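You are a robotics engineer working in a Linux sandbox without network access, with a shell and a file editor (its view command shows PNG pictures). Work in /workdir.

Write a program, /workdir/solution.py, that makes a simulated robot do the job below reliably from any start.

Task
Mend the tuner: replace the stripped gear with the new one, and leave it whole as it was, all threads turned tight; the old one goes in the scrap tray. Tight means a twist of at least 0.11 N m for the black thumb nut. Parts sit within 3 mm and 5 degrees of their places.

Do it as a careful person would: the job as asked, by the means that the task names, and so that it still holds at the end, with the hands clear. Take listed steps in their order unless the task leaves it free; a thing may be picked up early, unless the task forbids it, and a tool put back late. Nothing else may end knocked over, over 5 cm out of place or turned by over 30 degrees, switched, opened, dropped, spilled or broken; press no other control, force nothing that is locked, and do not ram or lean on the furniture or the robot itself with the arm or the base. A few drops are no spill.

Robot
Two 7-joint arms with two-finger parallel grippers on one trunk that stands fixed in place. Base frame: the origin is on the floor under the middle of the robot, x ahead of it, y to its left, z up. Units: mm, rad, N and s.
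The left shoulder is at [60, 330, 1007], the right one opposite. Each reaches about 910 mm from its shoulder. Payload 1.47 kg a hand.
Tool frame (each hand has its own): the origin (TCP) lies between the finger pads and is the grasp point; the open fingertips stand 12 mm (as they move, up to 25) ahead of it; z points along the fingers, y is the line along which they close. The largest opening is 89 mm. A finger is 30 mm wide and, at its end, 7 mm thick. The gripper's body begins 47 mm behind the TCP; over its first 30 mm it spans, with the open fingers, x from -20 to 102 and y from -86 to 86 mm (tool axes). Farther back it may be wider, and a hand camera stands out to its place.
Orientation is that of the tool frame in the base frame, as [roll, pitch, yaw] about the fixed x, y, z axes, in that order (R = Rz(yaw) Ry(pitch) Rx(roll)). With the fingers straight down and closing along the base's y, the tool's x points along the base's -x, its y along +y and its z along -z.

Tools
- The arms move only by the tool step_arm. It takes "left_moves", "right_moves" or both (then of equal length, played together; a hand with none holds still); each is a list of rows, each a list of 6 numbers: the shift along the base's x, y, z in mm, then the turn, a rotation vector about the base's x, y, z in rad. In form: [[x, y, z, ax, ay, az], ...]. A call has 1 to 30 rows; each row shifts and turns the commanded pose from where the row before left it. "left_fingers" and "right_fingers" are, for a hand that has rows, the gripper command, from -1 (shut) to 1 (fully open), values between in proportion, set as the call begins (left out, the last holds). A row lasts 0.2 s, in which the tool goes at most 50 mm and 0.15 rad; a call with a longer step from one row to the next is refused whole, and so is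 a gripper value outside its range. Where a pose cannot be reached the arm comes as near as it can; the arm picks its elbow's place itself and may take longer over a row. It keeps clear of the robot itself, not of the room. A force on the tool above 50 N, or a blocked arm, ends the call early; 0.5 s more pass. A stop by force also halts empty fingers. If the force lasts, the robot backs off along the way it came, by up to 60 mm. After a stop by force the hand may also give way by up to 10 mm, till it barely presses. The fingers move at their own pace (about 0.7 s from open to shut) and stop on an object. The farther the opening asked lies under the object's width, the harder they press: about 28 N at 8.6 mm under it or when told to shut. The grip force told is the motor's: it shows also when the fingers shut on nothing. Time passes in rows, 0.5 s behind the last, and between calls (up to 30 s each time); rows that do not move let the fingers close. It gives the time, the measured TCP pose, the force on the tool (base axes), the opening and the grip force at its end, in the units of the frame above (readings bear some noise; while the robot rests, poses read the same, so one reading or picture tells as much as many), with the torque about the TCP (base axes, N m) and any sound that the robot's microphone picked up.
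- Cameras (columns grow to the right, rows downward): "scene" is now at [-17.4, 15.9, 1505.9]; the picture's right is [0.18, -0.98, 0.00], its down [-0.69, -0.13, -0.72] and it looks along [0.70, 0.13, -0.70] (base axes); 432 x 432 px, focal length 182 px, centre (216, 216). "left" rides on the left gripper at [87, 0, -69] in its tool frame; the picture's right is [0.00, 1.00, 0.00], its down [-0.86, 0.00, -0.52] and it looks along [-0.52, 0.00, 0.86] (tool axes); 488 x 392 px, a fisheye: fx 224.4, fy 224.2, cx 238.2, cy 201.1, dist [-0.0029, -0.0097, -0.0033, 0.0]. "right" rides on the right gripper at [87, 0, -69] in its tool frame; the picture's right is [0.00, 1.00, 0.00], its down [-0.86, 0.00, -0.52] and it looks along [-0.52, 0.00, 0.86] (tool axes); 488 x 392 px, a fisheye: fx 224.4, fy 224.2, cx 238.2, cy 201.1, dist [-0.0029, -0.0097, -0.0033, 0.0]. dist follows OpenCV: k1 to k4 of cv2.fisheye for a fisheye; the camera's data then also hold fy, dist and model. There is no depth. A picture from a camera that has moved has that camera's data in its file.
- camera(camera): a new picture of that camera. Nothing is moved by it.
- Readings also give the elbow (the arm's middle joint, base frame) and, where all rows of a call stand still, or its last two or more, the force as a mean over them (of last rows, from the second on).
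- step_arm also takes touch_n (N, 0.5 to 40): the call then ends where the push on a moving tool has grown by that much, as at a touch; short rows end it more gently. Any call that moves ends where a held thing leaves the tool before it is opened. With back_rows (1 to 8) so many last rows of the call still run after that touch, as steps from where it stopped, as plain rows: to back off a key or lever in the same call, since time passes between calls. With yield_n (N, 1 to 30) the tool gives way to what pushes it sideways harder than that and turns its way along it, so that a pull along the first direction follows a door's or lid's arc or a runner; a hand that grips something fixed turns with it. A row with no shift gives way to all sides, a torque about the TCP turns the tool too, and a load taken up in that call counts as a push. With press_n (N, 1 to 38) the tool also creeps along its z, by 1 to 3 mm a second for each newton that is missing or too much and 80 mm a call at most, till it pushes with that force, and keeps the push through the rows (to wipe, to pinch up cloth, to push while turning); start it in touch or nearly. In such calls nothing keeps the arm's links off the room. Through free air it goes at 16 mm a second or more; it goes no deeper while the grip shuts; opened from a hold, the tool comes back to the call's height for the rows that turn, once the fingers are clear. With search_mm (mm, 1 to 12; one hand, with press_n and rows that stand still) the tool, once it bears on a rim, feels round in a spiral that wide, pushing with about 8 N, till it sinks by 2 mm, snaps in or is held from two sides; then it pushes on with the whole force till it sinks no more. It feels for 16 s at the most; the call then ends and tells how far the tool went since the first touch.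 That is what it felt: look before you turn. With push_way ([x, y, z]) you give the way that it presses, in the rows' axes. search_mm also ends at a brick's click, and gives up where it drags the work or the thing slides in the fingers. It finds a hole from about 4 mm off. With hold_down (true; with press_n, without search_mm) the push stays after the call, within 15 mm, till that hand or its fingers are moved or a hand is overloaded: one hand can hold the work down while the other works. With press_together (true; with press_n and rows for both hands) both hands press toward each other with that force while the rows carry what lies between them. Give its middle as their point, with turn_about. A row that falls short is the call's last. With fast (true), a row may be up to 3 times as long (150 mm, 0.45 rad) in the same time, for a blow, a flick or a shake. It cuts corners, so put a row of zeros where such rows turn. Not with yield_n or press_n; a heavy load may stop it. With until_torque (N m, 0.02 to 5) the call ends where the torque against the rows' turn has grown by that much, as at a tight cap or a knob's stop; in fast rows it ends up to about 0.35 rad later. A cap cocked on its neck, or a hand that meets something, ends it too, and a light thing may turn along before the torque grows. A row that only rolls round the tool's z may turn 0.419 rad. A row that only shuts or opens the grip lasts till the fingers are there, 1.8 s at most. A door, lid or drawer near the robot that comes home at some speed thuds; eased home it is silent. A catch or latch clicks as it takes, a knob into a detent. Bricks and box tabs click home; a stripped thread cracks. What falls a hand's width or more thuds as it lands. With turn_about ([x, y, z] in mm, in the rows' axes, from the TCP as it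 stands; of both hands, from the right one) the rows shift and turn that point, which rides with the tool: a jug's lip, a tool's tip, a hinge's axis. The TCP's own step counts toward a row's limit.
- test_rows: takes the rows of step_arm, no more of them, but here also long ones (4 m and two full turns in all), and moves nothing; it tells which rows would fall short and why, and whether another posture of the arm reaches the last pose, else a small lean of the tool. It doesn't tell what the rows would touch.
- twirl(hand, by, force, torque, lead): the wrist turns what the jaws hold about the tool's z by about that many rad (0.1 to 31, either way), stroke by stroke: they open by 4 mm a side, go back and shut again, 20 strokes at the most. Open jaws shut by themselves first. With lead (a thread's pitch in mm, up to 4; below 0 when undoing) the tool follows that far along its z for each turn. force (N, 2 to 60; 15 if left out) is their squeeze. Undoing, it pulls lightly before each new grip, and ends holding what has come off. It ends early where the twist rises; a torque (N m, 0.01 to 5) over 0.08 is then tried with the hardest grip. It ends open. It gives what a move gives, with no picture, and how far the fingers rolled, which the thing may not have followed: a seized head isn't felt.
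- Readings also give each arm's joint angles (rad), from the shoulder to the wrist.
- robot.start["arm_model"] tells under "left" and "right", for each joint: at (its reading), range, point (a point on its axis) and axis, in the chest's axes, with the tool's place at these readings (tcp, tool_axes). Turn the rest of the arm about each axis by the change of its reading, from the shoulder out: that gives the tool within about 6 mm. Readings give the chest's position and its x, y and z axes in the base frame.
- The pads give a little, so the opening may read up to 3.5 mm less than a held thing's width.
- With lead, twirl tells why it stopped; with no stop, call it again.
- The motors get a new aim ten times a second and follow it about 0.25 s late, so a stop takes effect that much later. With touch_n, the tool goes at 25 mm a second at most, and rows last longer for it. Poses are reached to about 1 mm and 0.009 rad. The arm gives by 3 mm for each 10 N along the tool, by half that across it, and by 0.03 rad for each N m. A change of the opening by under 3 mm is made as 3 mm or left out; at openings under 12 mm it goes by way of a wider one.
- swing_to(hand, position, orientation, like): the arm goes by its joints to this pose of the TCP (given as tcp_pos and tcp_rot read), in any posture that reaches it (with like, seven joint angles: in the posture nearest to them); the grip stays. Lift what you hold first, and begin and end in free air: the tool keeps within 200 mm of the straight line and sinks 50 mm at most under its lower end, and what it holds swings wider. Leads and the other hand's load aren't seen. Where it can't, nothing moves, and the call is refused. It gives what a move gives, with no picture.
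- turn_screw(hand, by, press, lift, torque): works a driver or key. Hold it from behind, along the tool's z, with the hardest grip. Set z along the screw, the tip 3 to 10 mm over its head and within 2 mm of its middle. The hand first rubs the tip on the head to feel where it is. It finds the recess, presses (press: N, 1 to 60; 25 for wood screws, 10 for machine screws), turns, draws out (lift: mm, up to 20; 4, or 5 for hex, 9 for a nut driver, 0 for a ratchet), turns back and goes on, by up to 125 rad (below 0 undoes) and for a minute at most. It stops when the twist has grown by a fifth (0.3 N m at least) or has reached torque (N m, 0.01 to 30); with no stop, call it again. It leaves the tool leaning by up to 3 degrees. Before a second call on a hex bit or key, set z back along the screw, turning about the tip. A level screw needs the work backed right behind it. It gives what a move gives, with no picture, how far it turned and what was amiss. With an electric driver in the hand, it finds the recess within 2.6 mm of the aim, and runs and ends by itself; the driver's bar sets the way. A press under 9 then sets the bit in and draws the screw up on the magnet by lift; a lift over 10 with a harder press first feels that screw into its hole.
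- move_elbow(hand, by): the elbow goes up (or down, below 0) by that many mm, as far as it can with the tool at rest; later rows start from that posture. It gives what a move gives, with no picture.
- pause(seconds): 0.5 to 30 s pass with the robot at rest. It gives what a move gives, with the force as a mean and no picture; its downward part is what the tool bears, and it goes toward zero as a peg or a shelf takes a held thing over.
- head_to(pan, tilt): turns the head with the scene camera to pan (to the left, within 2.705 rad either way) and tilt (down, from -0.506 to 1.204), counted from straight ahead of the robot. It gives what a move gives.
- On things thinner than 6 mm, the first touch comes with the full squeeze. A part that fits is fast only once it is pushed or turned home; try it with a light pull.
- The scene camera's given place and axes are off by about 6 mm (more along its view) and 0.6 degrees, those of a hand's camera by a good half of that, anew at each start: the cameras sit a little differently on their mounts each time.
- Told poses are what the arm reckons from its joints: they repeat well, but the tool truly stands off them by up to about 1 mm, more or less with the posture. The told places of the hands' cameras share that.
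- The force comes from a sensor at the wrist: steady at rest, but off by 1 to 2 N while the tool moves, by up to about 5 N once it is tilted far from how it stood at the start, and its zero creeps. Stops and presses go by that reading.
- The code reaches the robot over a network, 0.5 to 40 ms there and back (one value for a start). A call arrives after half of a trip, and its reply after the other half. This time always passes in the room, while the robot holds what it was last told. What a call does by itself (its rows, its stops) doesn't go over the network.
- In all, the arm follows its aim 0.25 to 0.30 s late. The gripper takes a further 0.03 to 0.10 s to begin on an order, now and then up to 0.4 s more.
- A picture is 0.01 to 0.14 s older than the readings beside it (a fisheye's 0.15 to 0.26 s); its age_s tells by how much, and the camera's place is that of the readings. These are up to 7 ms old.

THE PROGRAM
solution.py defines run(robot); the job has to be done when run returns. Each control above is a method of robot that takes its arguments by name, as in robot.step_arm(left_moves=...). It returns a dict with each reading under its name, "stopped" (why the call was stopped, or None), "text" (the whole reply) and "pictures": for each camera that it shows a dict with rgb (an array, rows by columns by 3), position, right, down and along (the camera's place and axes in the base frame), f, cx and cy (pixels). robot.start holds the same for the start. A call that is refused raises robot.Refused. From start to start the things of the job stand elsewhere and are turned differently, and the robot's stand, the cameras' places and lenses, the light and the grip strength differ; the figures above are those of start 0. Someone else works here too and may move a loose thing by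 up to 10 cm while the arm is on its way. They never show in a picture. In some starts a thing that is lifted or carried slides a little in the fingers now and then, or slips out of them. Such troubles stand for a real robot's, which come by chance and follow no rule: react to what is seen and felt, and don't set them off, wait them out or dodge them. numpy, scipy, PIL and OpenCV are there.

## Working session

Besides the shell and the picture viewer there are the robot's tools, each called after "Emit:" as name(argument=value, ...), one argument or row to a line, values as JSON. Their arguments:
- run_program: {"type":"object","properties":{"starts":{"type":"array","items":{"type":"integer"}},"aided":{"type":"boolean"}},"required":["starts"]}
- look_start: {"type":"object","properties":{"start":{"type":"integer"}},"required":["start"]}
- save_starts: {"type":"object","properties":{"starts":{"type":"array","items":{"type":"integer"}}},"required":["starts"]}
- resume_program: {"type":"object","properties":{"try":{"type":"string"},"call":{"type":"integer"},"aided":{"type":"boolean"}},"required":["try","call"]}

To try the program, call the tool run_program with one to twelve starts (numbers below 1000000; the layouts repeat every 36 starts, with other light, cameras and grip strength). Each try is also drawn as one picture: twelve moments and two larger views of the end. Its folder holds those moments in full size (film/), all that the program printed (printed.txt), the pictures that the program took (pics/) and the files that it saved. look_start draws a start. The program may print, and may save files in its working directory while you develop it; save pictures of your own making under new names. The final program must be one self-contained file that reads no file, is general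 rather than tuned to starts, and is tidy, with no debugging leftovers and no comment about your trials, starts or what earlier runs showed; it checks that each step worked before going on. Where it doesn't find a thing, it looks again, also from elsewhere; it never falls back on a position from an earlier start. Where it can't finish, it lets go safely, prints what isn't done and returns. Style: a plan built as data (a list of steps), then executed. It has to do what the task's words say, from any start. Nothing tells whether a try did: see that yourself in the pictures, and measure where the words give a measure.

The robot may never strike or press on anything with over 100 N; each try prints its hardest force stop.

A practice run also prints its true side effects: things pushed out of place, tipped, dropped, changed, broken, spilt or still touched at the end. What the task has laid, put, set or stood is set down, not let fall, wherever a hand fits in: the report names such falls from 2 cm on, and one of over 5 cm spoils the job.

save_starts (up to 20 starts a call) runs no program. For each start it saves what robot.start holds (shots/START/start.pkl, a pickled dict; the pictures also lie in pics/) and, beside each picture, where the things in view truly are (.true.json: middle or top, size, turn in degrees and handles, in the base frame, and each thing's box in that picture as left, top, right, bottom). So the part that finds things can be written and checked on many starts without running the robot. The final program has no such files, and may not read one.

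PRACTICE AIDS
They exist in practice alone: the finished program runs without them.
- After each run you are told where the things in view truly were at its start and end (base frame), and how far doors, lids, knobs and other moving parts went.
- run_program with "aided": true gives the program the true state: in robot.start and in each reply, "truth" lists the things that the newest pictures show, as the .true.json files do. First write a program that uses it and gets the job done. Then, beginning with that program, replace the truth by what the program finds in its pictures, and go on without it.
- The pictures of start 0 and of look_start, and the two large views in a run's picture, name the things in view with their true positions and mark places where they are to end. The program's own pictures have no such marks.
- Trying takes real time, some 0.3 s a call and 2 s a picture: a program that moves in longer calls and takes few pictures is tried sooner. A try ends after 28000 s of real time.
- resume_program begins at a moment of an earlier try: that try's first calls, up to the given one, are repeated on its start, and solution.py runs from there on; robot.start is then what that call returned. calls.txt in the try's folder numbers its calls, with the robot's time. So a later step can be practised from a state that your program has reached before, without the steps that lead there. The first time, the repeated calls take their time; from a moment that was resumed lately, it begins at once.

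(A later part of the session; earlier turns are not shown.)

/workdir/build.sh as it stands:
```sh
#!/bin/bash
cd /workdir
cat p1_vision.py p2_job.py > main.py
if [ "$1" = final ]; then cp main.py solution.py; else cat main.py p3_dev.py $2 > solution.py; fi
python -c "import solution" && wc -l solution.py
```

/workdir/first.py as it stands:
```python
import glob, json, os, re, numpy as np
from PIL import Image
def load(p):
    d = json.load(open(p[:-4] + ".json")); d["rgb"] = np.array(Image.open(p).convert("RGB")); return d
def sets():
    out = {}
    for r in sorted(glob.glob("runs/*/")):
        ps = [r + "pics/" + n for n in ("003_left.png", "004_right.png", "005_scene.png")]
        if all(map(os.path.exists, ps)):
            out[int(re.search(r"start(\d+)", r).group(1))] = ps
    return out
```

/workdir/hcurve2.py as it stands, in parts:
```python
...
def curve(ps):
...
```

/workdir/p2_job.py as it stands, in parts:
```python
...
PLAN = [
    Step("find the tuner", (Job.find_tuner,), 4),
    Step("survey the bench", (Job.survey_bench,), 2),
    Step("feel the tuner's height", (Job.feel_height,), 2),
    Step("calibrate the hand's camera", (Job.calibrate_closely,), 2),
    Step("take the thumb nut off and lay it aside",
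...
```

```bash
cd /workdir; for s in 137 34 106 45 10 31; do echo "== $s"; grep -E "find_bench|match_tuner|TROUBLE|SHORT|shift_bench|tuner_guesses" runs/055_start$s/log.txt | cut -c8-90; grep STOP runs/055_start$s/log.txt | cut -c1-100; done; cat > x9.py <<'E'

PLAN[:] = PLAN[:2]
_fb = find_bench_height; _k = [0]
def find_bench_height(*a):
    _k[0] += 1
    return 700.0 if _k[0] == 1 else _fb(*a)
E
./build.sh dev x9.py
```

```text
== 137
find_bench_height -> 870.31
tuner_guesses -> ([512.5  -12.5  870.31], [ 672.5  -132.5   870.31], [747.5  -92.5 
find_bench_height -> 867.06
match_tuner -> ([533.88  -7.88 867.06], -2.36, 0.86)
match_tuner -> ([534.31  -7.41 867.06], -2.34, 0.87)
match_tuner -> ([529.89  -7.65 867.06], -2.37, 0.86)
match_tuner -> ([529.78  -7.16 867.06], -2.34, 0.86)
shift_bench  0.12 -> None
shift_bench  -5.88 -> None
  61.2 #19 STOP stopped in row 24 (right hand): the force on the tool changed by as much as was aske
  65.9 #22 STOP stopped in row 9 (right hand): the force on the tool changed by as much as was asked
== 34
find_bench_height -> 866.90
tuner_guesses -> ([ 562.5 -120.   866.9], [ 832.5 -185.   866.9], [ 790.  -245.   8
find_bench_height -> 861.03
match_tuner -> ([ 598.89 -148.65  861.03], -2.36, 0.88)
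match_tuner -> ([ 599.11 -148.79  861.03], -2.33, 0.85)
match_tuner -> ([ 600.65 -148.58  861.03], -2.36, 0.89)
match_tuner -> ([ 600.49 -148.53  861.03], -2.34, 0.85)
shift_bench  -0.07 -> None
shift_bench  -0.26 -> None
  64.0 #19 STOP stopped in row 20 (right hand): the force on the tool changed by as much as was aske
  69.1 #22 STOP stopped in row 11 (right hand): the force on the tool changed by as much as was aske
== 106
find_bench_height -> 829.81
tuner_guesses -> ([ 612.5  -170.    829.81], [ 785.   -267.5   829.81], [ 860.   -2
find_bench_height -> 864.42
match_tuner -> ([ 603.27 -150.28  864.42], -2.38, 0.80)
match_tuner -> ([ 602.29 -148.44  864.42], -2.35, 0.84)
match_tuner -> ([ 600.09 -149.61  864.42], -2.38, 0.82)
match_tuner -> ([ 599.63 -148.66  864.42], -2.35, 0.86)
shift_bench  -3.09 -> None
shift_bench  -0.63 -> None
  63.4 #19 STOP stopped in row 21 (right hand): the force on the tool changed by as much as was aske
  68.3 #22 STOP stopped in row 10 (right hand): the force on the tool changed by as much as was aske
== 45
find_bench_height -> 865.55
tuner_guesses -> ([582.5   57.5  865.55], [ 380.   -145.    865.55], [847.5    7.5 
find_bench_height -> 862.62
match_tuner -> ([603.67  62.55 862.62], -2.37, 0.84)
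match_tuner -> ([604.15  63.7  862.62], -2.36, 0.89)
match_tuner -> ([599.51  63.95 862.62], -2.37, 0.85)
match_tuner -> ([599.75  63.84 862.62], -2.36, 0.90)
shift_bench  -3.64 -> None
shift_bench  1.52 -> None
  64.8 #20 STOP stopped in row 20 (left hand): the force on the tool changed by as much as was asked
  69.6 #23 STOP stopped in row 10 (left hand): the force on the tool changed by as much as was asked
== 10
find_bench_height -> 855.98
tuner_guesses -> ([630.    22.5  855.98], [565.     7.5  855.98], [880.    20.   85
find_bench_height -> 862.93
match_tuner -> ([635.8   26.12 862.93], -2.37, 0.84)
match_tuner -> ([636.37  26.7  862.93], -2.35, 0.87)
match_tuner -> ([634.77  27.94 862.93], -2.37, 0.85)
match_tuner -> ([635.13  28.15 862.93], -2.36, 0.88)
shift_bench  -1.99 -> None
shift_bench  0.36 -> None
  68.3 #20 STOP stopped in row 20 (left hand): the force on the tool changed by as much as was asked
  73.4 #23 STOP stopped in row 11 (left hand): the force on the tool changed by as much as was asked
== 31
find_bench_height -> 861.05
tuner_guesses -> ([612.5   30.   861.05], [815.   -57.5  861.05], [ 790.   -105.   
find_bench_height -> 860.33
match_tuner -> ([637.    30.98 860.33], -2.37, 0.80)
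match_tuner -> ([638.03  33.22 860.33], -2.36, 0.84)
match_tuner -> ([635.43  29.   860.33], -2.36, 0.84)
match_tuner -> ([635.54  28.74 860.33], -2.35, 0.88)
shift_bench  -8.53 -> None
shift_bench  8.81 -> None
  64.1 #20 STOP stopped in row 14 (left hand): the force on the tool changed by as much as was asked
  69.2 #23 STOP stopped in row 11 (left hand): the force on the tool changed by as much as was asked
1712 solution.py
```

Emit:
run_program(
  starts=[137],
  aided=true,
)

```text
start 137: the program ran to its end; ended at 96 s after 26 calls; force stops 0; side effects: none; picture: runs/056_start137/film.png
truly, at the start (base frame, mm): new gear middle [339.0, -91.0, 865.0], turned -127.0 degrees; black thumb nut middle [530.0, -7.0, 914.0], turned -135.0 degrees; stripped gear middle [530.0, -7.0, 905.0], turned -135.0 degrees; scrap tray inside top [660.0, 72.0, 864.0], turned -103.0 degrees; drill switch middle [646.0, -236.0, 1249.0], turned to -12.0 degrees (shut -12.0, open 12.0); drill feed lever middle [634.0, -338.0, 1306.0], turned to -0.0 degrees (shut 0.0, open 100.0); drill quill middle [686.0, -276.0, 1210.0], slid to -0.0 (shut 0.0, open 60.0); drill chuck middle [686.0, -276.0, 1137.0], turned to 0.0 degrees (shut 0.0, open 360.0); maple chip middle [495.0, -297.0, 864.0], turned -158.0 degrees; open gear tuner middle [506.0, 5.0, 893.0], turned -135.0 degrees
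truly, at the end (base frame, mm): new gear middle [339.0, -91.0, 865.0], turned -127.0 degrees; black thumb nut middle [530.0, -7.0, 914.0], turned -135.0 degrees; stripped gear middle [530.0, -7.0, 905.0], turned -135.0 degrees; scrap tray inside top [660.0, 72.0, 864.0], turned -103.0 degrees; open gear tuner middle [506.0, 5.0, 893.0], turned -135.0 degrees; scrap tray middle [660.0, 72.0, 871.0], turned -103.0 degrees; walnut chip middle [672.0, -85.0, 865.0], turned -146.0 degrees; maple chip middle [732.0, -10.0, 865.0], turned -116.0 degrees; maple heel block middle [742.0, -63.0, 875.0], turned -135.0 degrees; walnut heel block middle [774.0, -138.0, 875.0], turned -135.0 degrees; mahogany brace middle [822.0, -23.0, 869.0], turned -135.0 degrees; maple chip middle [495.0, -297.0, 864.0], turned -158.0 degrees; maple brace middle [857.0, 20.0, 869.0], turned -135.0 degrees; drill chuck middle [686.0, -276.0, 1137.0], turned to 0.0 degrees (shut 0.0, open 360.0); drill switch middle [646.0, -236.0, 1249.0], turned to -12.0 degrees (shut -12.0, open 12.0); drill quill middle [686.0, -276.0, 1210.0], slid to -0.0 (shut 0.0, open 60.0)
truly, parts that move: drill switch turns from -12 (shut) to 12 (open) degrees: -12 at the start, -12 to -12 on the way, -12 at the end; drill feed lever turns from 0 (shut) to 100 (open) degrees: -0 at the start, -0 to -0 on the way, -0 at the end; drill quill slides from 0 (shut) to 60 (open) mm: -0 at the start, -0 to -0 on the way, -0 at the end; drill chuck turns from 0 (shut) to 360 (open) degrees: 0 at the start, 0 to 0 on the way, 0 at the end; beige wood slides from 0 (shut) to 15 (open) mm: 0 at the start, 0 to 0 on the way, 0 at the end
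find the tuner: the hand met something on its way
The tuner is mended.
t=96 real=70
```

```bash
cd /workdir; head -24 runs/056_start137/log.txt | cut -c1-230; python - <<'E'
import first, hcurve2, numpy as np
s = first.sets(); print(s[106][0])
c = hcurve2.curve(s[106]); H = hcurve2.H
print(H[14:42:2]); print(np.round(c[14:42:2, [2, 5]].T, 2))
from PIL import Image
W=Image.new("RGB",(1408,432)); x=0
for p in s[106]:
    i=Image.open(p).convert("RGB"); W.paste(i,(x,0)); x+=i.width
W.save("v/c.png")
E
```

```text
   0.0 #0 ==== find the tuner
   7.7 #3 v1 find_tuner/_look2 tcp [ 329.9  210.3 1169.9] yaw 0.05 open 88.8 q [ 0.88 -0.13 -0.39]  {new: ([339, -91, 865], -127, 0), nut: ([530, -7, 914], -135, 0), old: ([530, -7, 905], -135, 0), tray: ([660, 72, 864], -103, Non
   7.7 #4 v2 find_tuner/_look2 tcp [ 329.9 -209.8 1170.2] yaw -0.05 open 88.8 q [ 1.05 -0.21 -0.48]  
   7.7 find_tray -> None
   7.7 part_guesses v1 new gear [550.   0. 700.] -> ([ 398.5 -225.   700. ])
   7.7 part_guesses v2 new gear [550.   0. 700.] -> ([529.  253.5 700. ])
   7.7 tuner_guesses -> ([682.5 -97.5 700. ], [650.   12.5 700. ], [627.5 -55.  700. ], [ 372.5 -197.5  700. ], [585.  85. 700.])
  32.7 #8 STOP stopped in row 15 (right hand): the force on the tool changed by as much as was asked; the commanded pose now  ([590.0, -168.9, 928.8], [-2.9, 0.9, 2.2], [-0.16, -0.22, -0.15])
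  32.7 TROUBLE the hand met something on its way @ find_tuner/inspect/look_down_at
  32.7 #8 ==== get the hand clear
  33.5 #9 ==== find the tuner
  58.2 #13 v3 find_tuner/_look2 tcp [ 355.   174.8 1154.6] yaw 0.05 open 88.8 q [ 0.89 -0.14 -0.39]  
  58.2 #14 v4 find_tuner/_look2 tcp [ 354.1 -175.8 1152.2] yaw -0.05 open 88.8 q [ 0.44  0.14 -0.15]  
  58.2 find_bench_height -> 869.15
  58.2 find_tray -> None
  58.2 part_guesses v3 new gear [550.     0.   869.15] -> ([340.   -81.   869.15])
  58.2 part_guesses v4 new gear [550.     0.   869.15] -> ([337.   -87.   869.15], [436.   108.   869.15], [724.   -82.5  869.15])
  58.2 tuner_guesses -> ([515.   -10.   869.15], [ 672.5  -130.    869.15], [752.5  -95.   869.15], [782.5  -20.   869.15], [540.    70.   869.15])
  76.0 #18 v5 look_down_at/_look2 tcp [ 460.3  -98.  1078.6] yaw -2.53 open 88.8 q [0.06 0.44 0.03]  
  80.2 #20 v6 look_down_at/_look2 tcp [ 414.1  -31.7 1078.8] yaw -2.53 open 88.8 q [0.14 0.53 0.04]  
  80.2 find_bench_height -> 866.84
  80.2 match_tuner -> ([534.04  -7.87 866.84], -2.37, 0.86)
  80.2 match_tuner -> ([534.43  -7.47 866.84], -2.33, 0.87)
  80.2 #20 ==== survey the bench
runs/041_start106/pics/003_left.png
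[770. 780. 790. 800. 810. 820. 830. 840. 850. 860. 870. 880. 890. 900.]
[[0.69 0.95 1.19 1.38 1.52 1.6  1.6  1.55 1.49 1.42 1.28 1.09 0.86 0.63]
 [0.17 0.29 0.4  0.5  0.59 0.68 0.76 0.83 0.92 1.   0.99 0.85 0.6  0.34]]
```

```bash
cd /workdir; ./build.sh final; awk 'length>130' solution.py | wc -l; python -m pyflakes solution.py 2>&1 | head; grep -n "open(\|pickle\|truth\|_log" solution.py | head; cp solution.py final_v3.py
```

```text
1603 solution.py
0
python3.13: No module named pyflakes
```

Emit:
run_program(
  starts=[290,291,292,293,294,295,296,297,298,299,300,301],
)

```text
start 290: the program ran to its end; ended at 463 s after 253 calls; force stops 0; side effects: none; picture: runs/057_start290/film.png
truly, at the start (base frame, mm): new gear middle [495.0, -159.0, 865.0], turned 2.0 degrees; black thumb nut middle [601.0, -7.0, 914.0], turned -135.0 degrees; stripped gear middle [601.0, -7.0, 905.0], turned -135.0 degrees; scrap tray inside top [691.0, 100.0, 864.0], turned -103.0 degrees; drill switch middle [717.0, -236.0, 1249.0], turned to -12.0 degrees (shut -12.0, open 12.0); drill feed lever middle [705.0, -338.0, 1306.0], turned to -0.0 degrees (shut 0.0, open 100.0); drill quill middle [757.0, -276.0, 1210.0], slid to -0.0 (shut 0.0, open 60.0); open gear tuner middle [577.0, 5.0, 893.0], turned -135.0 degrees; drill chuck middle [757.0, -276.0, 1137.0], turned to 0.0 degrees (shut 0.0, open 360.0); maple chip middle [566.0, -297.0, 864.0], turned -158.0 degrees
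truly, at the end (base frame, mm): new gear middle [601.0, -7.0, 905.0], turned 133.0 degrees; black thumb nut middle [601.0, -7.0, 914.0], turned -5.0 degrees; stripped gear middle [691.0, 101.0, 869.0], turned 151.0 degrees; scrap tray inside top [691.0, 100.0, 864.0], turned -103.0 degrees; open gear tuner middle [577.0, 6.0, 893.0], turned -136.0 degrees; maple chip middle [566.0, -297.0, 864.0], turned -158.0 degrees; scrap tray middle [691.0, 100.0, 871.0], turned -103.0 degrees; drill feed lever middle [705.0, -338.0, 1306.0], turned to -0.0 degrees (shut 0.0, open 100.0)
truly, parts that move: drill switch turns from -12 (shut) to 12 (open) degrees: -12 at the start, -12 to -12 on the way, -12 at the end; drill feed lever turns from 0 (shut) to 100 (open) degrees: -0 at the start, -0 to -0 on the way, -0 at the end; drill quill slides from 0 (shut) to 60 (open) mm: -0 at the start, -0 to -0 on the way, -0 at the end; drill chuck turns from 0 (shut) to 360 (open) degrees: 0 at the start, 0 to 0 on the way, 0 at the end; beige wood slides from 0 (shut) to 15 (open) mm: 0 at the start, 0 to 0 on the way, 0 at the end; beige wood slides from 0 (shut) to 4 (open) mm: 0 at the start, 0 to 0 on the way, 0 at the end
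seat the new gear: the part slipped out of the fingers
The tuner is mended.

start 291: the program ran to its end; ended at 465 s after 247 calls; force stops 0; side effects: none; picture: runs/057_start291/film.png
truly, at the start (base frame, mm): new gear middle [474.0, -31.0, 865.0], turned 83.0 degrees; black thumb nut middle [566.0, 99.0, 914.0], turned -135.0 degrees; stripped gear middle [566.0, 99.0, 905.0], turned -135.0 degrees; scrap tray inside top [684.0, 192.0, 864.0], turned -129.0 degrees; maple chip middle [530.0, -191.0, 864.0], turned -158.0 degrees; open gear tuner middle [541.0, 111.0, 893.0], turned -135.0 degrees; drill chuck middle [721.0, -170.0, 1137.0], turned to 0.0 degrees (shut 0.0, open 360.0); drill feed lever middle [670.0, -232.0, 1306.0], turned to -0.0 degrees (shut 0.0, open 100.0); walnut chip middle [707.0, 21.0, 865.0], turned -146.0 degrees
truly, at the end (base frame, mm): new gear middle [566.0, 99.0, 905.0], turned 43.0 degrees; black thumb nut middle [565.0, 99.0, 914.0], turned -27.0 degrees; scrap tray inside top [684.0, 192.0, 864.0], turned -129.0 degrees; open gear tuner middle [541.0, 112.0, 893.0], turned -136.0 degrees; maple chip middle [530.0, -191.0, 864.0], turned -158.0 degrees; scrap tray middle [684.0, 192.0, 871.0], turned -129.0 degrees; drill feed lever middle [670.0, -232.0, 1306.0], turned to -0.0 degrees (shut 0.0, open 100.0)
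truly, parts that move: drill chuck turns from 0 (shut) to 360 (open) degrees: 0 at the start, 0 to 0 on the way, 0 at the end; drill feed lever turns from 0 (shut) to 100 (open) degrees: -0 at the start, -0 to -0 on the way, -0 at the end; drill quill slides from 0 (shut) to 60 (open) mm: -0 at the start, -0 to -0 on the way, -0 at the end; drill switch turns from -12 (shut) to 12 (open) degrees: -12 at the start, -12 to -12 on the way, -12 at the end; beige wood slides from 0 (shut) to 15 (open) mm: 0 at the start, 0 to 0 on the way, 0 at the end; beige wood slides from 0 (shut) to 4 (open) mm: 0 at the start, 0 to 0 on the way, 0 at the end
take the thumb nut off and lay it aside: the part slipped out of the fingers
screw the thumb nut on tight: the thumb nut has moved
The tuner is mended.

start 292: the program ran to its end; ended at 440 s after 230 calls; force stops 0; side effects: none; picture: runs/057_start292/film.png
truly, at the start (base frame, mm): new gear middle [407.0, -124.0, 865.0], turned 77.0 degrees; black thumb nut middle [530.0, -78.0, 914.0], turned -135.0 degrees; stripped gear middle [530.0, -78.0, 905.0], turned -135.0 degrees; scrap tray inside top [600.0, 57.0, 864.0], turned -131.0 degrees; drill switch middle [646.0, -307.0, 1249.0], turned to -12.0 degrees (shut -12.0, open 12.0); open gear tuner middle [506.0, -66.0, 893.0], turned -135.0 degrees; drill quill middle [686.0, -346.0, 1210.0], slid to -0.0 (shut 0.0, open 60.0); drill chuck middle [686.0, -346.0, 1137.0], turned to 0.0 degrees (shut 0.0, open 360.0); scrap tray middle [600.0, 57.0, 871.0], turned -131.0 degrees; maple chip middle [495.0, -368.0, 864.0], turned -158.0 degrees
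truly, at the end (base frame, mm): new gear middle [530.0, -77.0, 905.0], turned 43.0 degrees; black thumb nut middle [530.0, -77.0, 914.0], turned -2.0 degrees; stripped gear middle [600.0, 57.0, 869.0], turned -144.0 degrees; scrap tray inside top [600.0, 57.0, 864.0], turned -131.0 degrees; open gear tuner middle [506.0, -65.0, 893.0], turned -136.0 degrees; drill switch middle [646.0, -307.0, 1249.0], turned to -12.0 degrees (shut -12.0, open 12.0); maple chip middle [495.0, -368.0, 864.0], turned -158.0 degrees; drill chuck middle [686.0, -346.0, 1137.0], turned to 0.0 degrees (shut 0.0, open 360.0); drill quill middle [686.0, -346.0, 1210.0], slid to -0.0 (shut 0.0, open 60.0); drill feed lever middle [634.0, -409.0, 1306.0], turned to -0.0 degrees (shut 0.0, open 100.0); walnut chip middle [672.0, -155.0, 865.0], turned -146.0 degrees; scrap tray middle [600.0, 57.0, 871.0], turned -131.0 degrees
truly, parts that move: drill switch turns from -12 (shut) to 12 (open) degrees: -12 at the start, -12 to -12 on the way, -12 at the end; drill quill slides from 0 (shut) to 60 (open) mm: -0 at the start, -0 to -0 on the way, -0 at the end; drill chuck turns from 0 (shut) to 360 (open) degrees: 0 at the start, 0 to 0 on the way, 0 at the end; drill feed lever turns from 0 (shut) to 100 (open) degrees: -0 at the start, -0 to -0 on the way, -0 at the end; beige wood slides from 0 (shut) to 15 (open) mm: 0 at the start, 0 to 0 on the way, 0 at the end; beige wood slides from 0 (shut) to 4 (open) mm: 0 at the start, 0 to 0 on the way, 0 at the end
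The tuner is mended.

start 293: the program ran to its end; ended at 441 s after 231 calls; force stops 0; side effects: none; picture: runs/057_start293/film.png
truly, at the start (base frame, mm): new gear middle [644.0, 51.0, 865.0], turned 37.0 degrees; black thumb nut middle [566.0, 99.0, 914.0], turned -135.0 degrees; stripped gear middle [566.0, 99.0, 905.0], turned -135.0 degrees; scrap tray inside top [689.0, 179.0, 864.0], turned -119.0 degrees; drill switch middle [682.0, -130.0, 1249.0], turned to -12.0 degrees (shut -12.0, open 12.0); maple chip middle [530.0, -191.0, 864.0], turned -158.0 degrees; drill chuck middle [721.0, -170.0, 1137.0], turned to 0.0 degrees (shut 0.0, open 360.0); drill feed lever middle [670.0, -232.0, 1306.0], turned to -0.0 degrees (shut 0.0, open 100.0); drill quill middle [721.0, -170.0, 1210.0], slid to -0.0 (shut 0.0, open 60.0); open gear tuner middle [541.0, 111.0, 893.0], turned -135.0 degrees; scrap tray middle [689.0, 179.0, 871.0], turned -119.0 degrees
truly, at the end (base frame, mm): new gear middle [565.0, 99.0, 905.0], turned 44.0 degrees; black thumb nut middle [565.0, 99.0, 914.0], turned 0.0 degrees; scrap tray inside top [689.0, 179.0, 864.0], turned -119.0 degrees; open gear tuner middle [541.0, 112.0, 893.0], turned -136.0 degrees; maple chip middle [530.0, -191.0, 864.0], turned -158.0 degrees; scrap tray middle [689.0, 179.0, 871.0], turned -119.0 degrees; drill feed lever middle [670.0, -232.0, 1306.0], turned to -0.0 degrees (shut 0.0, open 100.0)
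truly, parts that move: drill switch turns from -12 (shut) to 12 (open) degrees: -12 at the start, -12 to -12 on the way, -12 at the end; drill chuck turns from 0 (shut) to 360 (open) degrees: 0 at the start, 0 to 0 on the way, 0 at the end; drill feed lever turns from 0 (shut) to 100 (open) degrees: -0 at the start, -0 to -0 on the way, -0 at the end; drill quill slides from 0 (shut) to 60 (open) mm: -0 at the start, -0 to -0 on the way, -0 at the end; beige wood slides from 0 (shut) to 15 (open) mm: 0 at the start, 0 to 0 on the way, 0 at the end; beige wood slides from 0 (shut) to 4 (open) mm: 0 at the start, 0 to 0 on the way, 0 at the end
The tuner is mended.

start 294: the program ran to its end; ended at 444 s after 241 calls; force stops 0; side effects: none; picture: runs/057_start294/film.png
truly, at the start (base frame, mm): new gear middle [622.0, -17.0, 865.0], turned 145.0 degrees; black thumb nut middle [495.0, -42.0, 914.0], turned -135.0 degrees; stripped gear middle [495.0, -42.0, 905.0], turned -135.0 degrees; scrap tray inside top [373.0, -134.0, 864.0], turned 86.0 degrees; drill quill middle [651.0, -311.0, 1210.0], slid to -0.0 (shut 0.0, open 60.0); open gear tuner middle [471.0, -30.0, 893.0], turned -135.0 degrees; drill chuck middle [651.0, -311.0, 1137.0], turned to 0.0 degrees (shut 0.0, open 360.0); scrap tray middle [373.0, -134.0, 871.0], turned 86.0 degrees; maple chip middle [460.0, -332.0, 864.0], turned -158.0 degrees
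truly, at the end (base frame, mm): new gear middle [495.0, -43.0, 905.0], turned 134.0 degrees; black thumb nut middle [495.0, -43.0, 914.0], turned -21.0 degrees; stripped gear middle [374.0, -134.0, 869.0], turned -148.0 degrees; scrap tray inside top [373.0, -134.0, 864.0], turned 86.0 degrees; scrap tray middle [373.0, -134.0, 871.0], turned 86.0 degrees; drill switch middle [611.0, -271.0, 1249.0], turned to -12.0 degrees (shut -12.0, open 12.0); drill chuck middle [651.0, -311.0, 1137.0], turned to 0.0 degrees (shut 0.0, open 360.0); open gear tuner middle [471.0, -30.0, 893.0], turned -136.0 degrees; drill quill middle [651.0, -311.0, 1210.0], slid to -0.0 (shut 0.0, open 60.0); maple chip middle [460.0, -332.0, 864.0], turned -158.0 degrees; drill feed lever middle [599.0, -373.0, 1306.0], turned to -0.0 degrees (shut 0.0, open 100.0); walnut chip middle [636.0, -120.0, 865.0], turned -146.0 degrees; maple heel block middle [707.0, -99.0, 875.0], turned -135.0 degrees
truly, parts that move: drill quill slides from 0 (shut) to 60 (open) mm: -0 at the start, -0 to -0 on the way, -0 at the end; drill chuck turns from 0 (shut) to 360 (open) degrees: 0 at the start, 0 to 0 on the way, 0 at the end; drill switch turns from -12 (shut) to 12 (open) degrees: -12 at the start, -12 to -12 on the way, -12 at the end; drill feed lever turns from 0 (shut) to 100 (open) degrees: -0 at the start, -0 to -0 on the way, -0 at the end; beige wood slides from 0 (shut) to 15 (open) mm: 0 at the start, 0 to 0 on the way, 0 at the end; beige wood slides from 0 (shut) to 4 (open) mm: 0 at the start, 0 to 0 on the way, 0 at the end; beige wood slides from 0 (shut) to 12 (open) mm: 0 at the start, 0 to 0 on the way, 0 at the end
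The tuner is mended.

start 295: the program ran to its end; ended at 445 s after 229 calls; force stops 0; side effects: none; picture: runs/057_start295/film.png
truly, at the start (base frame, mm): new gear middle [501.0, -57.0, 865.0], turned -103.0 degrees; black thumb nut middle [636.0, 28.0, 914.0], turned -135.0 degrees; stripped gear middle [636.0, 28.0, 905.0], turned -135.0 degrees; scrap tray inside top [734.0, 160.0, 864.0], turned -156.0 degrees; open gear tuner middle [612.0, 40.0, 893.0], turned -135.0 degrees; drill feed lever middle [740.0, -303.0, 1306.0], turned to -0.0 degrees (shut 0.0, open 100.0); drill chuck middle [792.0, -240.0, 1137.0], turned to 0.0 degrees (shut 0.0, open 360.0); maple chip middle [601.0, -262.0, 864.0], turned -158.0 degrees
truly, at the end (base frame, mm): new gear middle [636.0, 28.0, 905.0], turned -136.0 degrees; black thumb nut middle [637.0, 28.0, 914.0], turned -5.0 degrees; stripped gear middle [735.0, 158.0, 869.0], turned 166.0 degrees; scrap tray inside top [734.0, 160.0, 864.0], turned -156.0 degrees; open gear tuner middle [613.0, 40.0, 893.0], turned -136.0 degrees; maple chip middle [601.0, -262.0, 864.0], turned -158.0 degrees
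truly, parts that move: drill feed lever turns from 0 (shut) to 100 (open) degrees: -0 at the start, -0 to -0 on the way, -0 at the end; drill chuck turns from 0 (shut) to 360 (open) degrees: 0 at the start, 0 to 0 on the way, 0 at the end; drill switch turns from -12 (shut) to 12 (open) degrees: -12 at the start, -12 to -12 on the way, -12 at the end; drill quill slides from 0 (shut) to 60 (open) mm: -0 at the start, -0 to -0 on the way, -0 at the end; beige wood slides from 0 (shut) to 15 (open) mm: 0 at the start, 0 to 0 on the way, 0 at the end; beige wood slides from 0 (shut) to 4 (open) mm: 0 at the start, 0 to 0 on the way, 0 at the end
The tuner is mended.

start 296: the program ran to its end; ended at 493 s after 260 calls; force stops 0; side effects: none; picture: runs/057_start296/film.png
truly, at the start (base frame, mm): new gear middle [720.0, -92.0, 865.0], turned -125.0 degrees; black thumb nut middle [636.0, -42.0, 914.0], turned -135.0 degrees; stripped gear middle [636.0, -42.0, 905.0], turned -135.0 degrees; scrap tray inside top [521.0, -187.0, 864.0], turned 56.0 degrees; scrap tray middle [521.0, -187.0, 871.0], turned 56.0 degrees; open gear tuner middle [612.0, -30.0, 893.0], turned -135.0 degrees; drill switch middle [752.0, -271.0, 1249.0], turned to -12.0 degrees (shut -12.0, open 12.0)
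truly, at the end (base frame, mm): black thumb nut middle [637.0, -43.0, 914.0], turned -2.0 degrees; stripped gear middle [522.0, -187.0, 869.0], turned -163.0 degrees; scrap tray inside top [521.0, -187.0, 864.0], turned 56.0 degrees; scrap tray middle [521.0, -187.0, 871.0], turned 56.0 degrees; maple chip middle [601.0, -332.0, 864.0], turned -158.0 degrees; open gear tuner middle [613.0, -30.0, 893.0], turned -136.0 degrees; drill switch middle [752.0, -271.0, 1249.0], turned to -12.0 degrees (shut -12.0, open 12.0); drill chuck middle [792.0, -311.0, 1137.0], turned to 0.0 degrees (shut 0.0, open 360.0); drill feed lever middle [740.0, -373.0, 1306.0], turned to -0.0 degrees (shut 0.0, open 100.0)
truly, parts that move: drill switch turns from -12 (shut) to 12 (open) degrees: -12 at the start, -12 to -12 on the way, -12 at the end; drill chuck turns from 0 (shut) to 360 (open) degrees: 0 at the start, 0 to 0 on the way, 0 at the end; drill feed lever turns from 0 (shut) to 100 (open) degrees: -0 at the start, -0 to -0 on the way, -0 at the end; drill quill slides from 0 (shut) to 60 (open) mm: -0 at the start, -0 to -0 on the way, -0 at the end; beige wood slides from 0 (shut) to 15 (open) mm: 0 at the start, 0 to 0 on the way, 0 at the end; beige wood slides from 0 (shut) to 4 (open) mm: 0 at the start, 0 to 0 on the way, 0 at the end
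The tuner is mended.

start 297: the program ran to its end; ended at 427 s after 228 calls; force stops 0; side effects: none; picture: runs/057_start297/film.png
truly, at the start (base frame, mm): new gear middle [568.0, -51.0, 865.0], turned -144.0 degrees; black thumb nut middle [601.0, 64.0, 914.0], turned -135.0 degrees; stripped gear middle [601.0, 64.0, 905.0], turned -135.0 degrees; scrap tray inside top [720.0, 140.0, 864.0], turned -160.0 degrees; drill switch middle [717.0, -165.0, 1249.0], turned to -12.0 degrees (shut -12.0, open 12.0); drill chuck middle [757.0, -205.0, 1137.0], turned to 0.0 degrees (shut 0.0, open 360.0); maple chip middle [566.0, -226.0, 864.0], turned -158.0 degrees; open gear tuner middle [577.0, 76.0, 893.0], turned -135.0 degrees
truly, at the end (base frame, mm): new gear middle [601.0, 63.0, 905.0], turned -136.0 degrees; black thumb nut middle [601.0, 63.0, 914.0], turned 13.0 degrees; stripped gear middle [721.0, 139.0, 869.0], turned 164.0 degrees; scrap tray inside top [720.0, 140.0, 864.0], turned -160.0 degrees; open gear tuner middle [577.0, 76.0, 893.0], turned -136.0 degrees; maple chip middle [566.0, -226.0, 864.0], turned -158.0 degrees
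truly, parts that move: drill switch turns from -12 (shut) to 12 (open) degrees: -12 at the start, -12 to -12 on the way, -12 at the end; drill chuck turns from 0 (shut) to 360 (open) degrees: 0 at the start, 0 to 0 on the way, 0 at the end; drill feed lever turns from 0 (shut) to 100 (open) degrees: -0 at the start, -0 to -0 on the way, -0 at the end; drill quill slides from 0 (shut) to 60 (open) mm: -0 at the start, -0 to -0 on the way, -0 at the end; beige wood slides from 0 (shut) to 15 (open) mm: 0 at the start, 0 to 0 on the way, 0 at the end; beige wood slides from 0 (shut) to 4 (open) mm: 0 at the start, 0 to 0 on the way, 0 at the end
The tuner is mended.

start 298: the program ran to its end; ended at 643 s after 347 calls; force stops 0; side effects: none; picture: runs/057_start298/film.png
truly, at the start (base frame, mm): new gear middle [527.0, 28.0, 865.0], turned 173.0 degrees; black thumb nut middle [636.0, 28.0, 914.0], turned -135.0 degrees; stripped gear middle [636.0, 28.0, 905.0], turned -135.0 degrees; scrap tray inside top [739.0, 152.0, 864.0], turned -116.0 degrees; drill feed lever middle [740.0, -303.0, 1306.0], turned to -0.0 degrees (shut 0.0, open 100.0); open gear tuner middle [612.0, 40.0, 893.0], turned -135.0 degrees; drill chuck middle [792.0, -240.0, 1137.0], turned to 0.0 degrees (shut 0.0, open 360.0); maple chip middle [601.0, -262.0, 864.0], turned -158.0 degrees
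truly, at the end (base frame, mm): new gear middle [637.0, 28.0, 905.0], turned -136.0 degrees; black thumb nut middle [637.0, 28.0, 914.0], turned -104.0 degrees; stripped gear middle [739.0, 152.0, 869.0], turned 165.0 degrees; scrap tray inside top [739.0, 152.0, 864.0], turned -116.0 degrees; open gear tuner middle [613.0, 40.0, 893.0], turned -136.0 degrees; maple chip middle [601.0, -262.0, 864.0], turned -158.0 degrees
truly, parts that move: drill feed lever turns from 0 (shut) to 100 (open) degrees: -0 at the start, -0 to -0 on the way, -0 at the end; drill chuck turns from 0 (shut) to 360 (open) degrees: 0 at the start, 0 to 0 on the way, 0 at the end; drill switch turns from -12 (shut) to 12 (open) degrees: -12 at the start, -12 to -12 on the way, -12 at the end; drill quill slides from 0 (shut) to 60 (open) mm: -0 at the start, -0 to -0 on the way, -0 at the end; beige wood slides from 0 (shut) to 15 (open) mm: 0 at the start, 0 to 0 on the way, 0 at the end; beige wood slides from 0 (shut) to 4 (open) mm: 0 at the start, 0 to 0 on the way, 0 at the end
take the thumb nut off and lay it aside: the part slipped out of the fingers
take the thumb nut off and lay it aside: the part slipped out of the fingers
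seat the new gear: the new gear has moved
screw the thumb nut on tight: the nut's thread did not catch
The tuner is mended.

start 299: the program ran to its end; ended at 456 s after 241 calls; force stops 0; side effects: none; picture: runs/057_start299/film.png
truly, at the start (base frame, mm): new gear middle [489.0, -122.0, 865.0], turned -159.0 degrees; black thumb nut middle [601.0, -78.0, 914.0], turned -135.0 degrees; stripped gear middle [601.0, -78.0, 905.0], turned -135.0 degrees; scrap tray inside top [721.0, 15.0, 864.0], turned -153.0 degrees; open gear tuner middle [577.0, -66.0, 893.0], turned -135.0 degrees; drill switch middle [717.0, -307.0, 1249.0], turned to -12.0 degrees (shut -12.0, open 12.0); maple chip middle [566.0, -368.0, 864.0], turned -158.0 degrees; drill chuck middle [757.0, -346.0, 1137.0], turned to 0.0 degrees (shut 0.0, open 360.0); drill quill middle [757.0, -346.0, 1210.0], slid to -0.0 (shut 0.0, open 60.0)
truly, at the end (base frame, mm): new gear middle [601.0, -78.0, 905.0], turned -137.0 degrees; black thumb nut middle [601.0, -78.0, 914.0], turned -12.0 degrees; stripped gear middle [722.0, 14.0, 869.0], turned -152.0 degrees; scrap tray inside top [721.0, 15.0, 864.0], turned -153.0 degrees; open gear tuner middle [577.0, -66.0, 893.0], turned -136.0 degrees; maple chip middle [566.0, -368.0, 864.0], turned -158.0 degrees; drill switch middle [717.0, -307.0, 1249.0], turned to -12.0 degrees (shut -12.0, open 12.0); drill chuck middle [757.0, -346.0, 1137.0], turned to 0.0 degrees (shut 0.0, open 360.0); drill quill middle [757.0, -346.0, 1210.0], slid to -0.0 (shut 0.0, open 60.0); drill feed lever middle [705.0, -409.0, 1306.0], turned to -0.0 degrees (shut 0.0, open 100.0)
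truly, parts that move: drill switch turns from -12 (shut) to 12 (open) degrees: -12 at the start, -12 to -12 on the way, -12 at the end; drill chuck turns from 0 (shut) to 360 (open) degrees: 0 at the start, 0 to 0 on the way, 0 at the end; drill quill slides from 0 (shut) to 60 (open) mm: -0 at the start, -0 to -0 on the way, -0 at the end; drill feed lever turns from 0 (shut) to 100 (open) degrees: -0 at the start, -0 to -0 on the way, -0 at the end; beige wood slides from 0 (shut) to 15 (open) mm: 0 at the start, 0 to 0 on the way, 0 at the end; beige wood slides from 0 (shut) to 4 (open) mm: 0 at the start, 0 to 0 on the way, 0 at the end
screw the thumb nut on tight: the thumb nut has moved
The tuner is mended.

start 300: the program ran to its end; ended at 473 s after 244 calls; force stops 0; side effects: none; picture: runs/057_start300/film.png
truly, at the start (base frame, mm): new gear middle [488.0, -181.0, 865.0], turned -61.0 degrees; black thumb nut middle [566.0, -113.0, 914.0], turned -135.0 degrees; stripped gear middle [566.0, -113.0, 905.0], turned -135.0 degrees; scrap tray inside top [686.0, -14.0, 864.0], turned -128.0 degrees; open gear tuner middle [541.0, -101.0, 893.0], turned -135.0 degrees; maple chip middle [530.0, -403.0, 864.0], turned -158.0 degrees; drill chuck middle [721.0, -382.0, 1137.0], turned to 0.0 degrees (shut 0.0, open 360.0); drill feed lever middle [670.0, -444.0, 1306.0], turned to -0.0 degrees (shut 0.0, open 100.0)
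truly, at the end (base frame, mm): new gear middle [566.0, -113.0, 905.0], turned -46.0 degrees; black thumb nut middle [566.0, -113.0, 914.0], turned 11.0 degrees; stripped gear middle [686.0, -15.0, 869.0], turned -153.0 degrees; scrap tray inside top [686.0, -14.0, 864.0], turned -128.0 degrees; open gear tuner middle [542.0, -101.0, 893.0], turned -136.0 degrees; drill switch middle [682.0, -342.0, 1249.0], turned to -12.0 degrees (shut -12.0, open 12.0); maple chip middle [530.0, -403.0, 864.0], turned -158.0 degrees; drill chuck middle [721.0, -382.0, 1137.0], turned to 0.0 degrees (shut 0.0, open 360.0); drill quill middle [721.0, -382.0, 1210.0], slid to -0.0 (shut 0.0, open 60.0); drill feed lever middle [670.0, -444.0, 1306.0], turned to -0.0 degrees (shut 0.0, open 100.0); walnut chip middle [707.0, -191.0, 865.0], turned -146.0 degrees
truly, parts that move: drill chuck turns from 0 (shut) to 360 (open) degrees: 0 at the start, 0 to 0 on the way, 0 at the end; drill feed lever turns from 0 (shut) to 100 (open) degrees: -0 at the start, -0 to -0 on the way, -0 at the end; drill switch turns from -12 (shut) to 12 (open) degrees: -12 at the start, -12 to -12 on the way, -12 at the end; drill quill slides from 0 (shut) to 60 (open) mm: -0 at the start, -0 to -0 on the way, -0 at the end; beige wood slides from 0 (shut) to 15 (open) mm: 0 at the start, 0 to 0 on the way, 0 at the end; beige wood slides from 0 (shut) to 4 (open) mm: 0 at the start, 0 to 0 on the way, 0 at the end
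seat the new gear: the new gear has moved
The tuner is mended.

start 301: the program ran to its end; ended at 492 s after 265 calls; force stops 0; side effects: none; picture: runs/057_start301/film.png
truly, at the start (base frame, mm): new gear middle [577.0, -63.0, 865.0], turned -113.0 degrees; black thumb nut middle [495.0, 28.0, 914.0], turned -135.0 degrees; stripped gear middle [495.0, 28.0, 905.0], turned -135.0 degrees; scrap tray inside top [579.0, 145.0, 864.0], turned -125.0 degrees; drill switch middle [611.0, -201.0, 1249.0], turned to -12.0 degrees (shut -12.0, open 12.0); drill feed lever middle [599.0, -303.0, 1306.0], turned to -0.0 degrees (shut 0.0, open 100.0); drill quill middle [651.0, -240.0, 1210.0], slid to -0.0 (shut 0.0, open 60.0); drill chuck middle [651.0, -240.0, 1137.0], turned to 0.0 degrees (shut 0.0, open 360.0); open gear tuner middle [471.0, 40.0, 893.0], turned -135.0 degrees; maple chip middle [460.0, -262.0, 864.0], turned -158.0 degrees; scrap tray middle [579.0, 145.0, 871.0], turned -125.0 degrees; walnut chip middle [636.0, -49.0, 865.0], turned -146.0 degrees
truly, at the end (base frame, mm): new gear middle [495.0, 28.0, 905.0], turned 133.0 degrees; black thumb nut middle [495.0, 28.0, 914.0], turned -7.0 degrees; stripped gear middle [579.0, 145.0, 869.0], turned -138.0 degrees; scrap tray inside top [579.0, 145.0, 864.0], turned -125.0 degrees; drill switch middle [611.0, -201.0, 1249.0], turned to -12.0 degrees (shut -12.0, open 12.0); drill chuck middle [651.0, -240.0, 1137.0], turned to 0.0 degrees (shut 0.0, open 360.0); maple chip middle [460.0, -262.0, 864.0], turned -158.0 degrees; drill quill middle [651.0, -240.0, 1210.0], slid to -0.0 (shut 0.0, open 60.0); drill feed lever middle [599.0, -303.0, 1306.0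], turned to -0.0 degrees (shut 0.0, open 100.0); open gear tuner middle [471.0, 40.0, 893.0], turned -136.0 degrees; walnut chip middle [636.0, -49.0, 865.0], turned -146.0 degrees
truly, parts that move: drill switch turns from -12 (shut) to 12 (open) degrees: -12 at the start, -12 to -12 on the way, -12 at the end; drill feed lever turns from 0 (shut) to 100 (open) degrees: -0 at the start, -0 to -0 on the way, -0 at the end; drill quill slides from 0 (shut) to 60 (open) mm: -0 at the start, -0 to -0 on the way, -0 at the end; drill chuck turns from 0 (shut) to 360 (open) degrees: 0 at the start, 0 to 0 on the way, 0 at the end; beige wood slides from 0 (shut) to 15 (open) mm: 0 at the start, 0 to 0 on the way, 0 at the end; beige wood slides from 0 (shut) to 4 (open) mm: 0 at the start, 0 to 0 on the way, 0 at the end; sander switch turns from -12 (shut) to 12 (open) degrees: -12 at the start, -12 to -12 on the way, -12 at the end
The tuner is mended.
```

```bash
cd /workdir; cat x7.py; ls runs/057_start291/film; python - <<'E'
from PIL import Image
print(Image.open("runs/057_start291/film.png").size)
E
tail -3 runs/057_start298/calls.txt; sed -n '/def grip_nut/,/def find_tuner/p;/def start_nut/,/def clear_hands/p' p2_job.py
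```

```text
def _verify(j):
    h = j.hand
    def yaw():
        h.look(); return _TR["nut"]["yaw"] - _TR["tuner"]["yaw"]
    j.measure_tuner(); y0 = yaw()
    j.undone = 0.0; j.grip_nut(h.yaw_range(j.stud)[0] + 2.6)
    up = []
    while len(up) < 25 and (not up or up[-1] < 0.105): up.append(j.twist_after(-0.02))
    y1 = yaw()
    j.grip_nut(h.yaw)
    back = [j.twist_after(0.025) for _ in range(22)]
    y2 = yaw()
    print(f"VERIFY yaw {y0} -> {y1} at {up[-1]:.2f} ({len(up)} steps); undoing: max {max(back):.2f}, end {back[-1]:.2f}, yaw {y2}")
    _log("VERIFY", np.round(up, 2), np.round(back, 2))
    j.release(); j.rise()
PLAN.insert(8, Step("VERIFY", (_verify,), 1))
00_0s.png
01_29s.png
02_61s.png
03_85s.png
04_114s.png
05_136s.png
06_174s.png
07_208s.png
08_261s.png
09_327s.png
10_385s.png
11_465s.png
(1280, 1000)
345 638.3 s step_arm
346 642.2 s step_arm
347 643.3 s step_arm
    def grip_nut(self, yaw):
        """A new grip on the nut on its stud, well clear of the gear, so that all twist goes into the nut."""
        hand = self.hand
        if hand.aim[2] > self.carry_height() - 2:
            self.travel(self.stud, yaw, opening=NUT.width + 12)
        else:
            hand.set_opening(NUT.width + 9)
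            hand.roll(yaw - hand.yaw)
        place = self.stud + (max(self.nut_bottom() + TIP_GAP, NUT_SEAT + 3) + FINGER_AHEAD) * UP
        require(hand.move(place, yaw, stride=4, touch_n=6), "the fingers met something beside the nut")
        self.unloaded += 0.5 * (np.array([hand.reading("ft_force")[2], hand.reading("moment")[2]]) - self.unloaded)
        hand.set_opening(SHUT)
        require(hand.holds(NUT), "the fingers missed the nut on the stud")

    def turn_nut(self, amount, rate, **options):
        """Turns the gripped nut along its thread, undoing if amount is above 0; tells whether nothing stopped it."""
        hand = self.hand
        way = int(np.sign(amount))
        first, last = hand.yaw_range(self.stud)[::way]
        while way * amount > 0.005:
            if way * (last - hand.yaw) < min(0.1, way * amount):
                self.grip_nut(first)
            by = way * min(way * amount, way * (last - hand.yaw))
            before = hand.yaw
            free = hand.roll(by, LEAD * by, rate, **options)
            self.undone += hand.yaw - before
            amount -= by
            if not free:
                return False
        return True

    def twist_after(self, turn):
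        self.turn_nut(turn, 0.2)
        return abs(self.hand.reading("moment")[2] - self.unloaded[1])

    def break_nut_loose(self):
        """While the nut is tight the fingers slip over its flats, and each flat gives it a push."""
        undone = self.undone
        for _ in range(30):
            self.turn_nut(2 * FLAT, 0.4)
            self.undone = undone
            if np.mean([self.twist_after(FLAT / 4) for _ in range(4)]) < 0.04:
                return
        raise Trouble("the nut is too tight for the fingers")

    def nut_lifts_free(self):
        """Lifts the gripped nut a little, and puts it back if the tuner hangs on."""
        hand = self.hand
        start, depth = hand.aim, hand.position[2] - self.bench - self.nut_bottom() - NUT.height / 2
        self.last_seen[NUT] = self.stud
        hand.go(start + 4 * UP, stride=1.5)
        hand.step([np.zeros(6)] * 5)
        if hand.reading("ft_force")[2] - self.unloaded[0] < -0.65 * TUNER_WEIGHT:
            hand.go(start, stride=1)
            return False
        self.grip, self.undone = Grip(NUT, np.array([0, 0, depth])), THREAD
        return True

    def nut_is_on_thread(self):
        """Looks and feels. A nut that is loose on the stud is lifted off, and turned over if it slid down."""
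        view = self.measure_tuner()
        bottom = self.feel_top() - NUT.height
        pose = fit_flat([view], NUT, self.stud + (bottom + NUT.height / 2) * UP)
        if bottom < NUT_SEAT - 4 or pose.fit < 0.55 or apart(pose.middle, self.stud) > 3:
            return False
        too_high = bottom - self.nut_bottom()
        if abs(too_high) < 2:
            return True
        self.undone = (bottom - NUT_SEAT) / LEAD
        self.grip_nut(self.work_yaw)
        if not self.nut_lifts_free():
            return True
        if too_high < 0:
            self.turn_over()
        return False

    def wind_up(self):
        """Turns on in small steps while the twist grows; tells whether the nut got tight."""
        twists = []
        while len(twists) < 45 and (len(twists) < 6 or max(twists) > 0.06):
            twists.append(self.twist_after(-0.025))
            if twists[-1] >= TIGHT:
                return True
        return len(twists) == 45 and np.sort(twists)[-3:].mean() >= TIGHT_ENOUGH

    # ---- the steps

    def find_tuner(self):
    def start_nut(self):
        hand = self.hand
        if not self.grip and apart(self.last_seen[NUT], self.stud) < 15 and self.nut_is_on_thread():
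            return
        self.fetch(NUT)
        bottom = self.lower_onto_stud(NUT_SEAT - 2, 2)
        if bottom > NUT_CATCH + 1.2:
            self.feel_for_hole(4, 2.5)
        self.undone = THREAD
        if bottom > NUT_CATCH - 2.5:
            self.turn_nut(max(hand.yaw_range(self.stud)[0] - hand.yaw, -2.5), 0.4)
        self.release()
        require(self.nut_is_on_thread(), "the nut's thread did not catch")

    def tighten_nut(self):
        self.grip_nut(self.hand.yaw_range(self.stud)[1])
        self.turn_nut(min(3.5 - self.undone, -0.01), 0.4)
        while self.undone > -10:
            if not self.turn_nut(-10.1 - self.undone, 0.05, until_torque=0.05) and self.wind_up():
                return self.release()
        self.undone = THREAD
        raise Trouble("the nut turned without getting tight")

    def check_tuner_whole(self):
        self.measure_tuner()
        require(abs(self.feel_top() - NUT_SEAT - NUT.height) < 2, "the nut is not down on the gear")

    def clear_hands(self):
```

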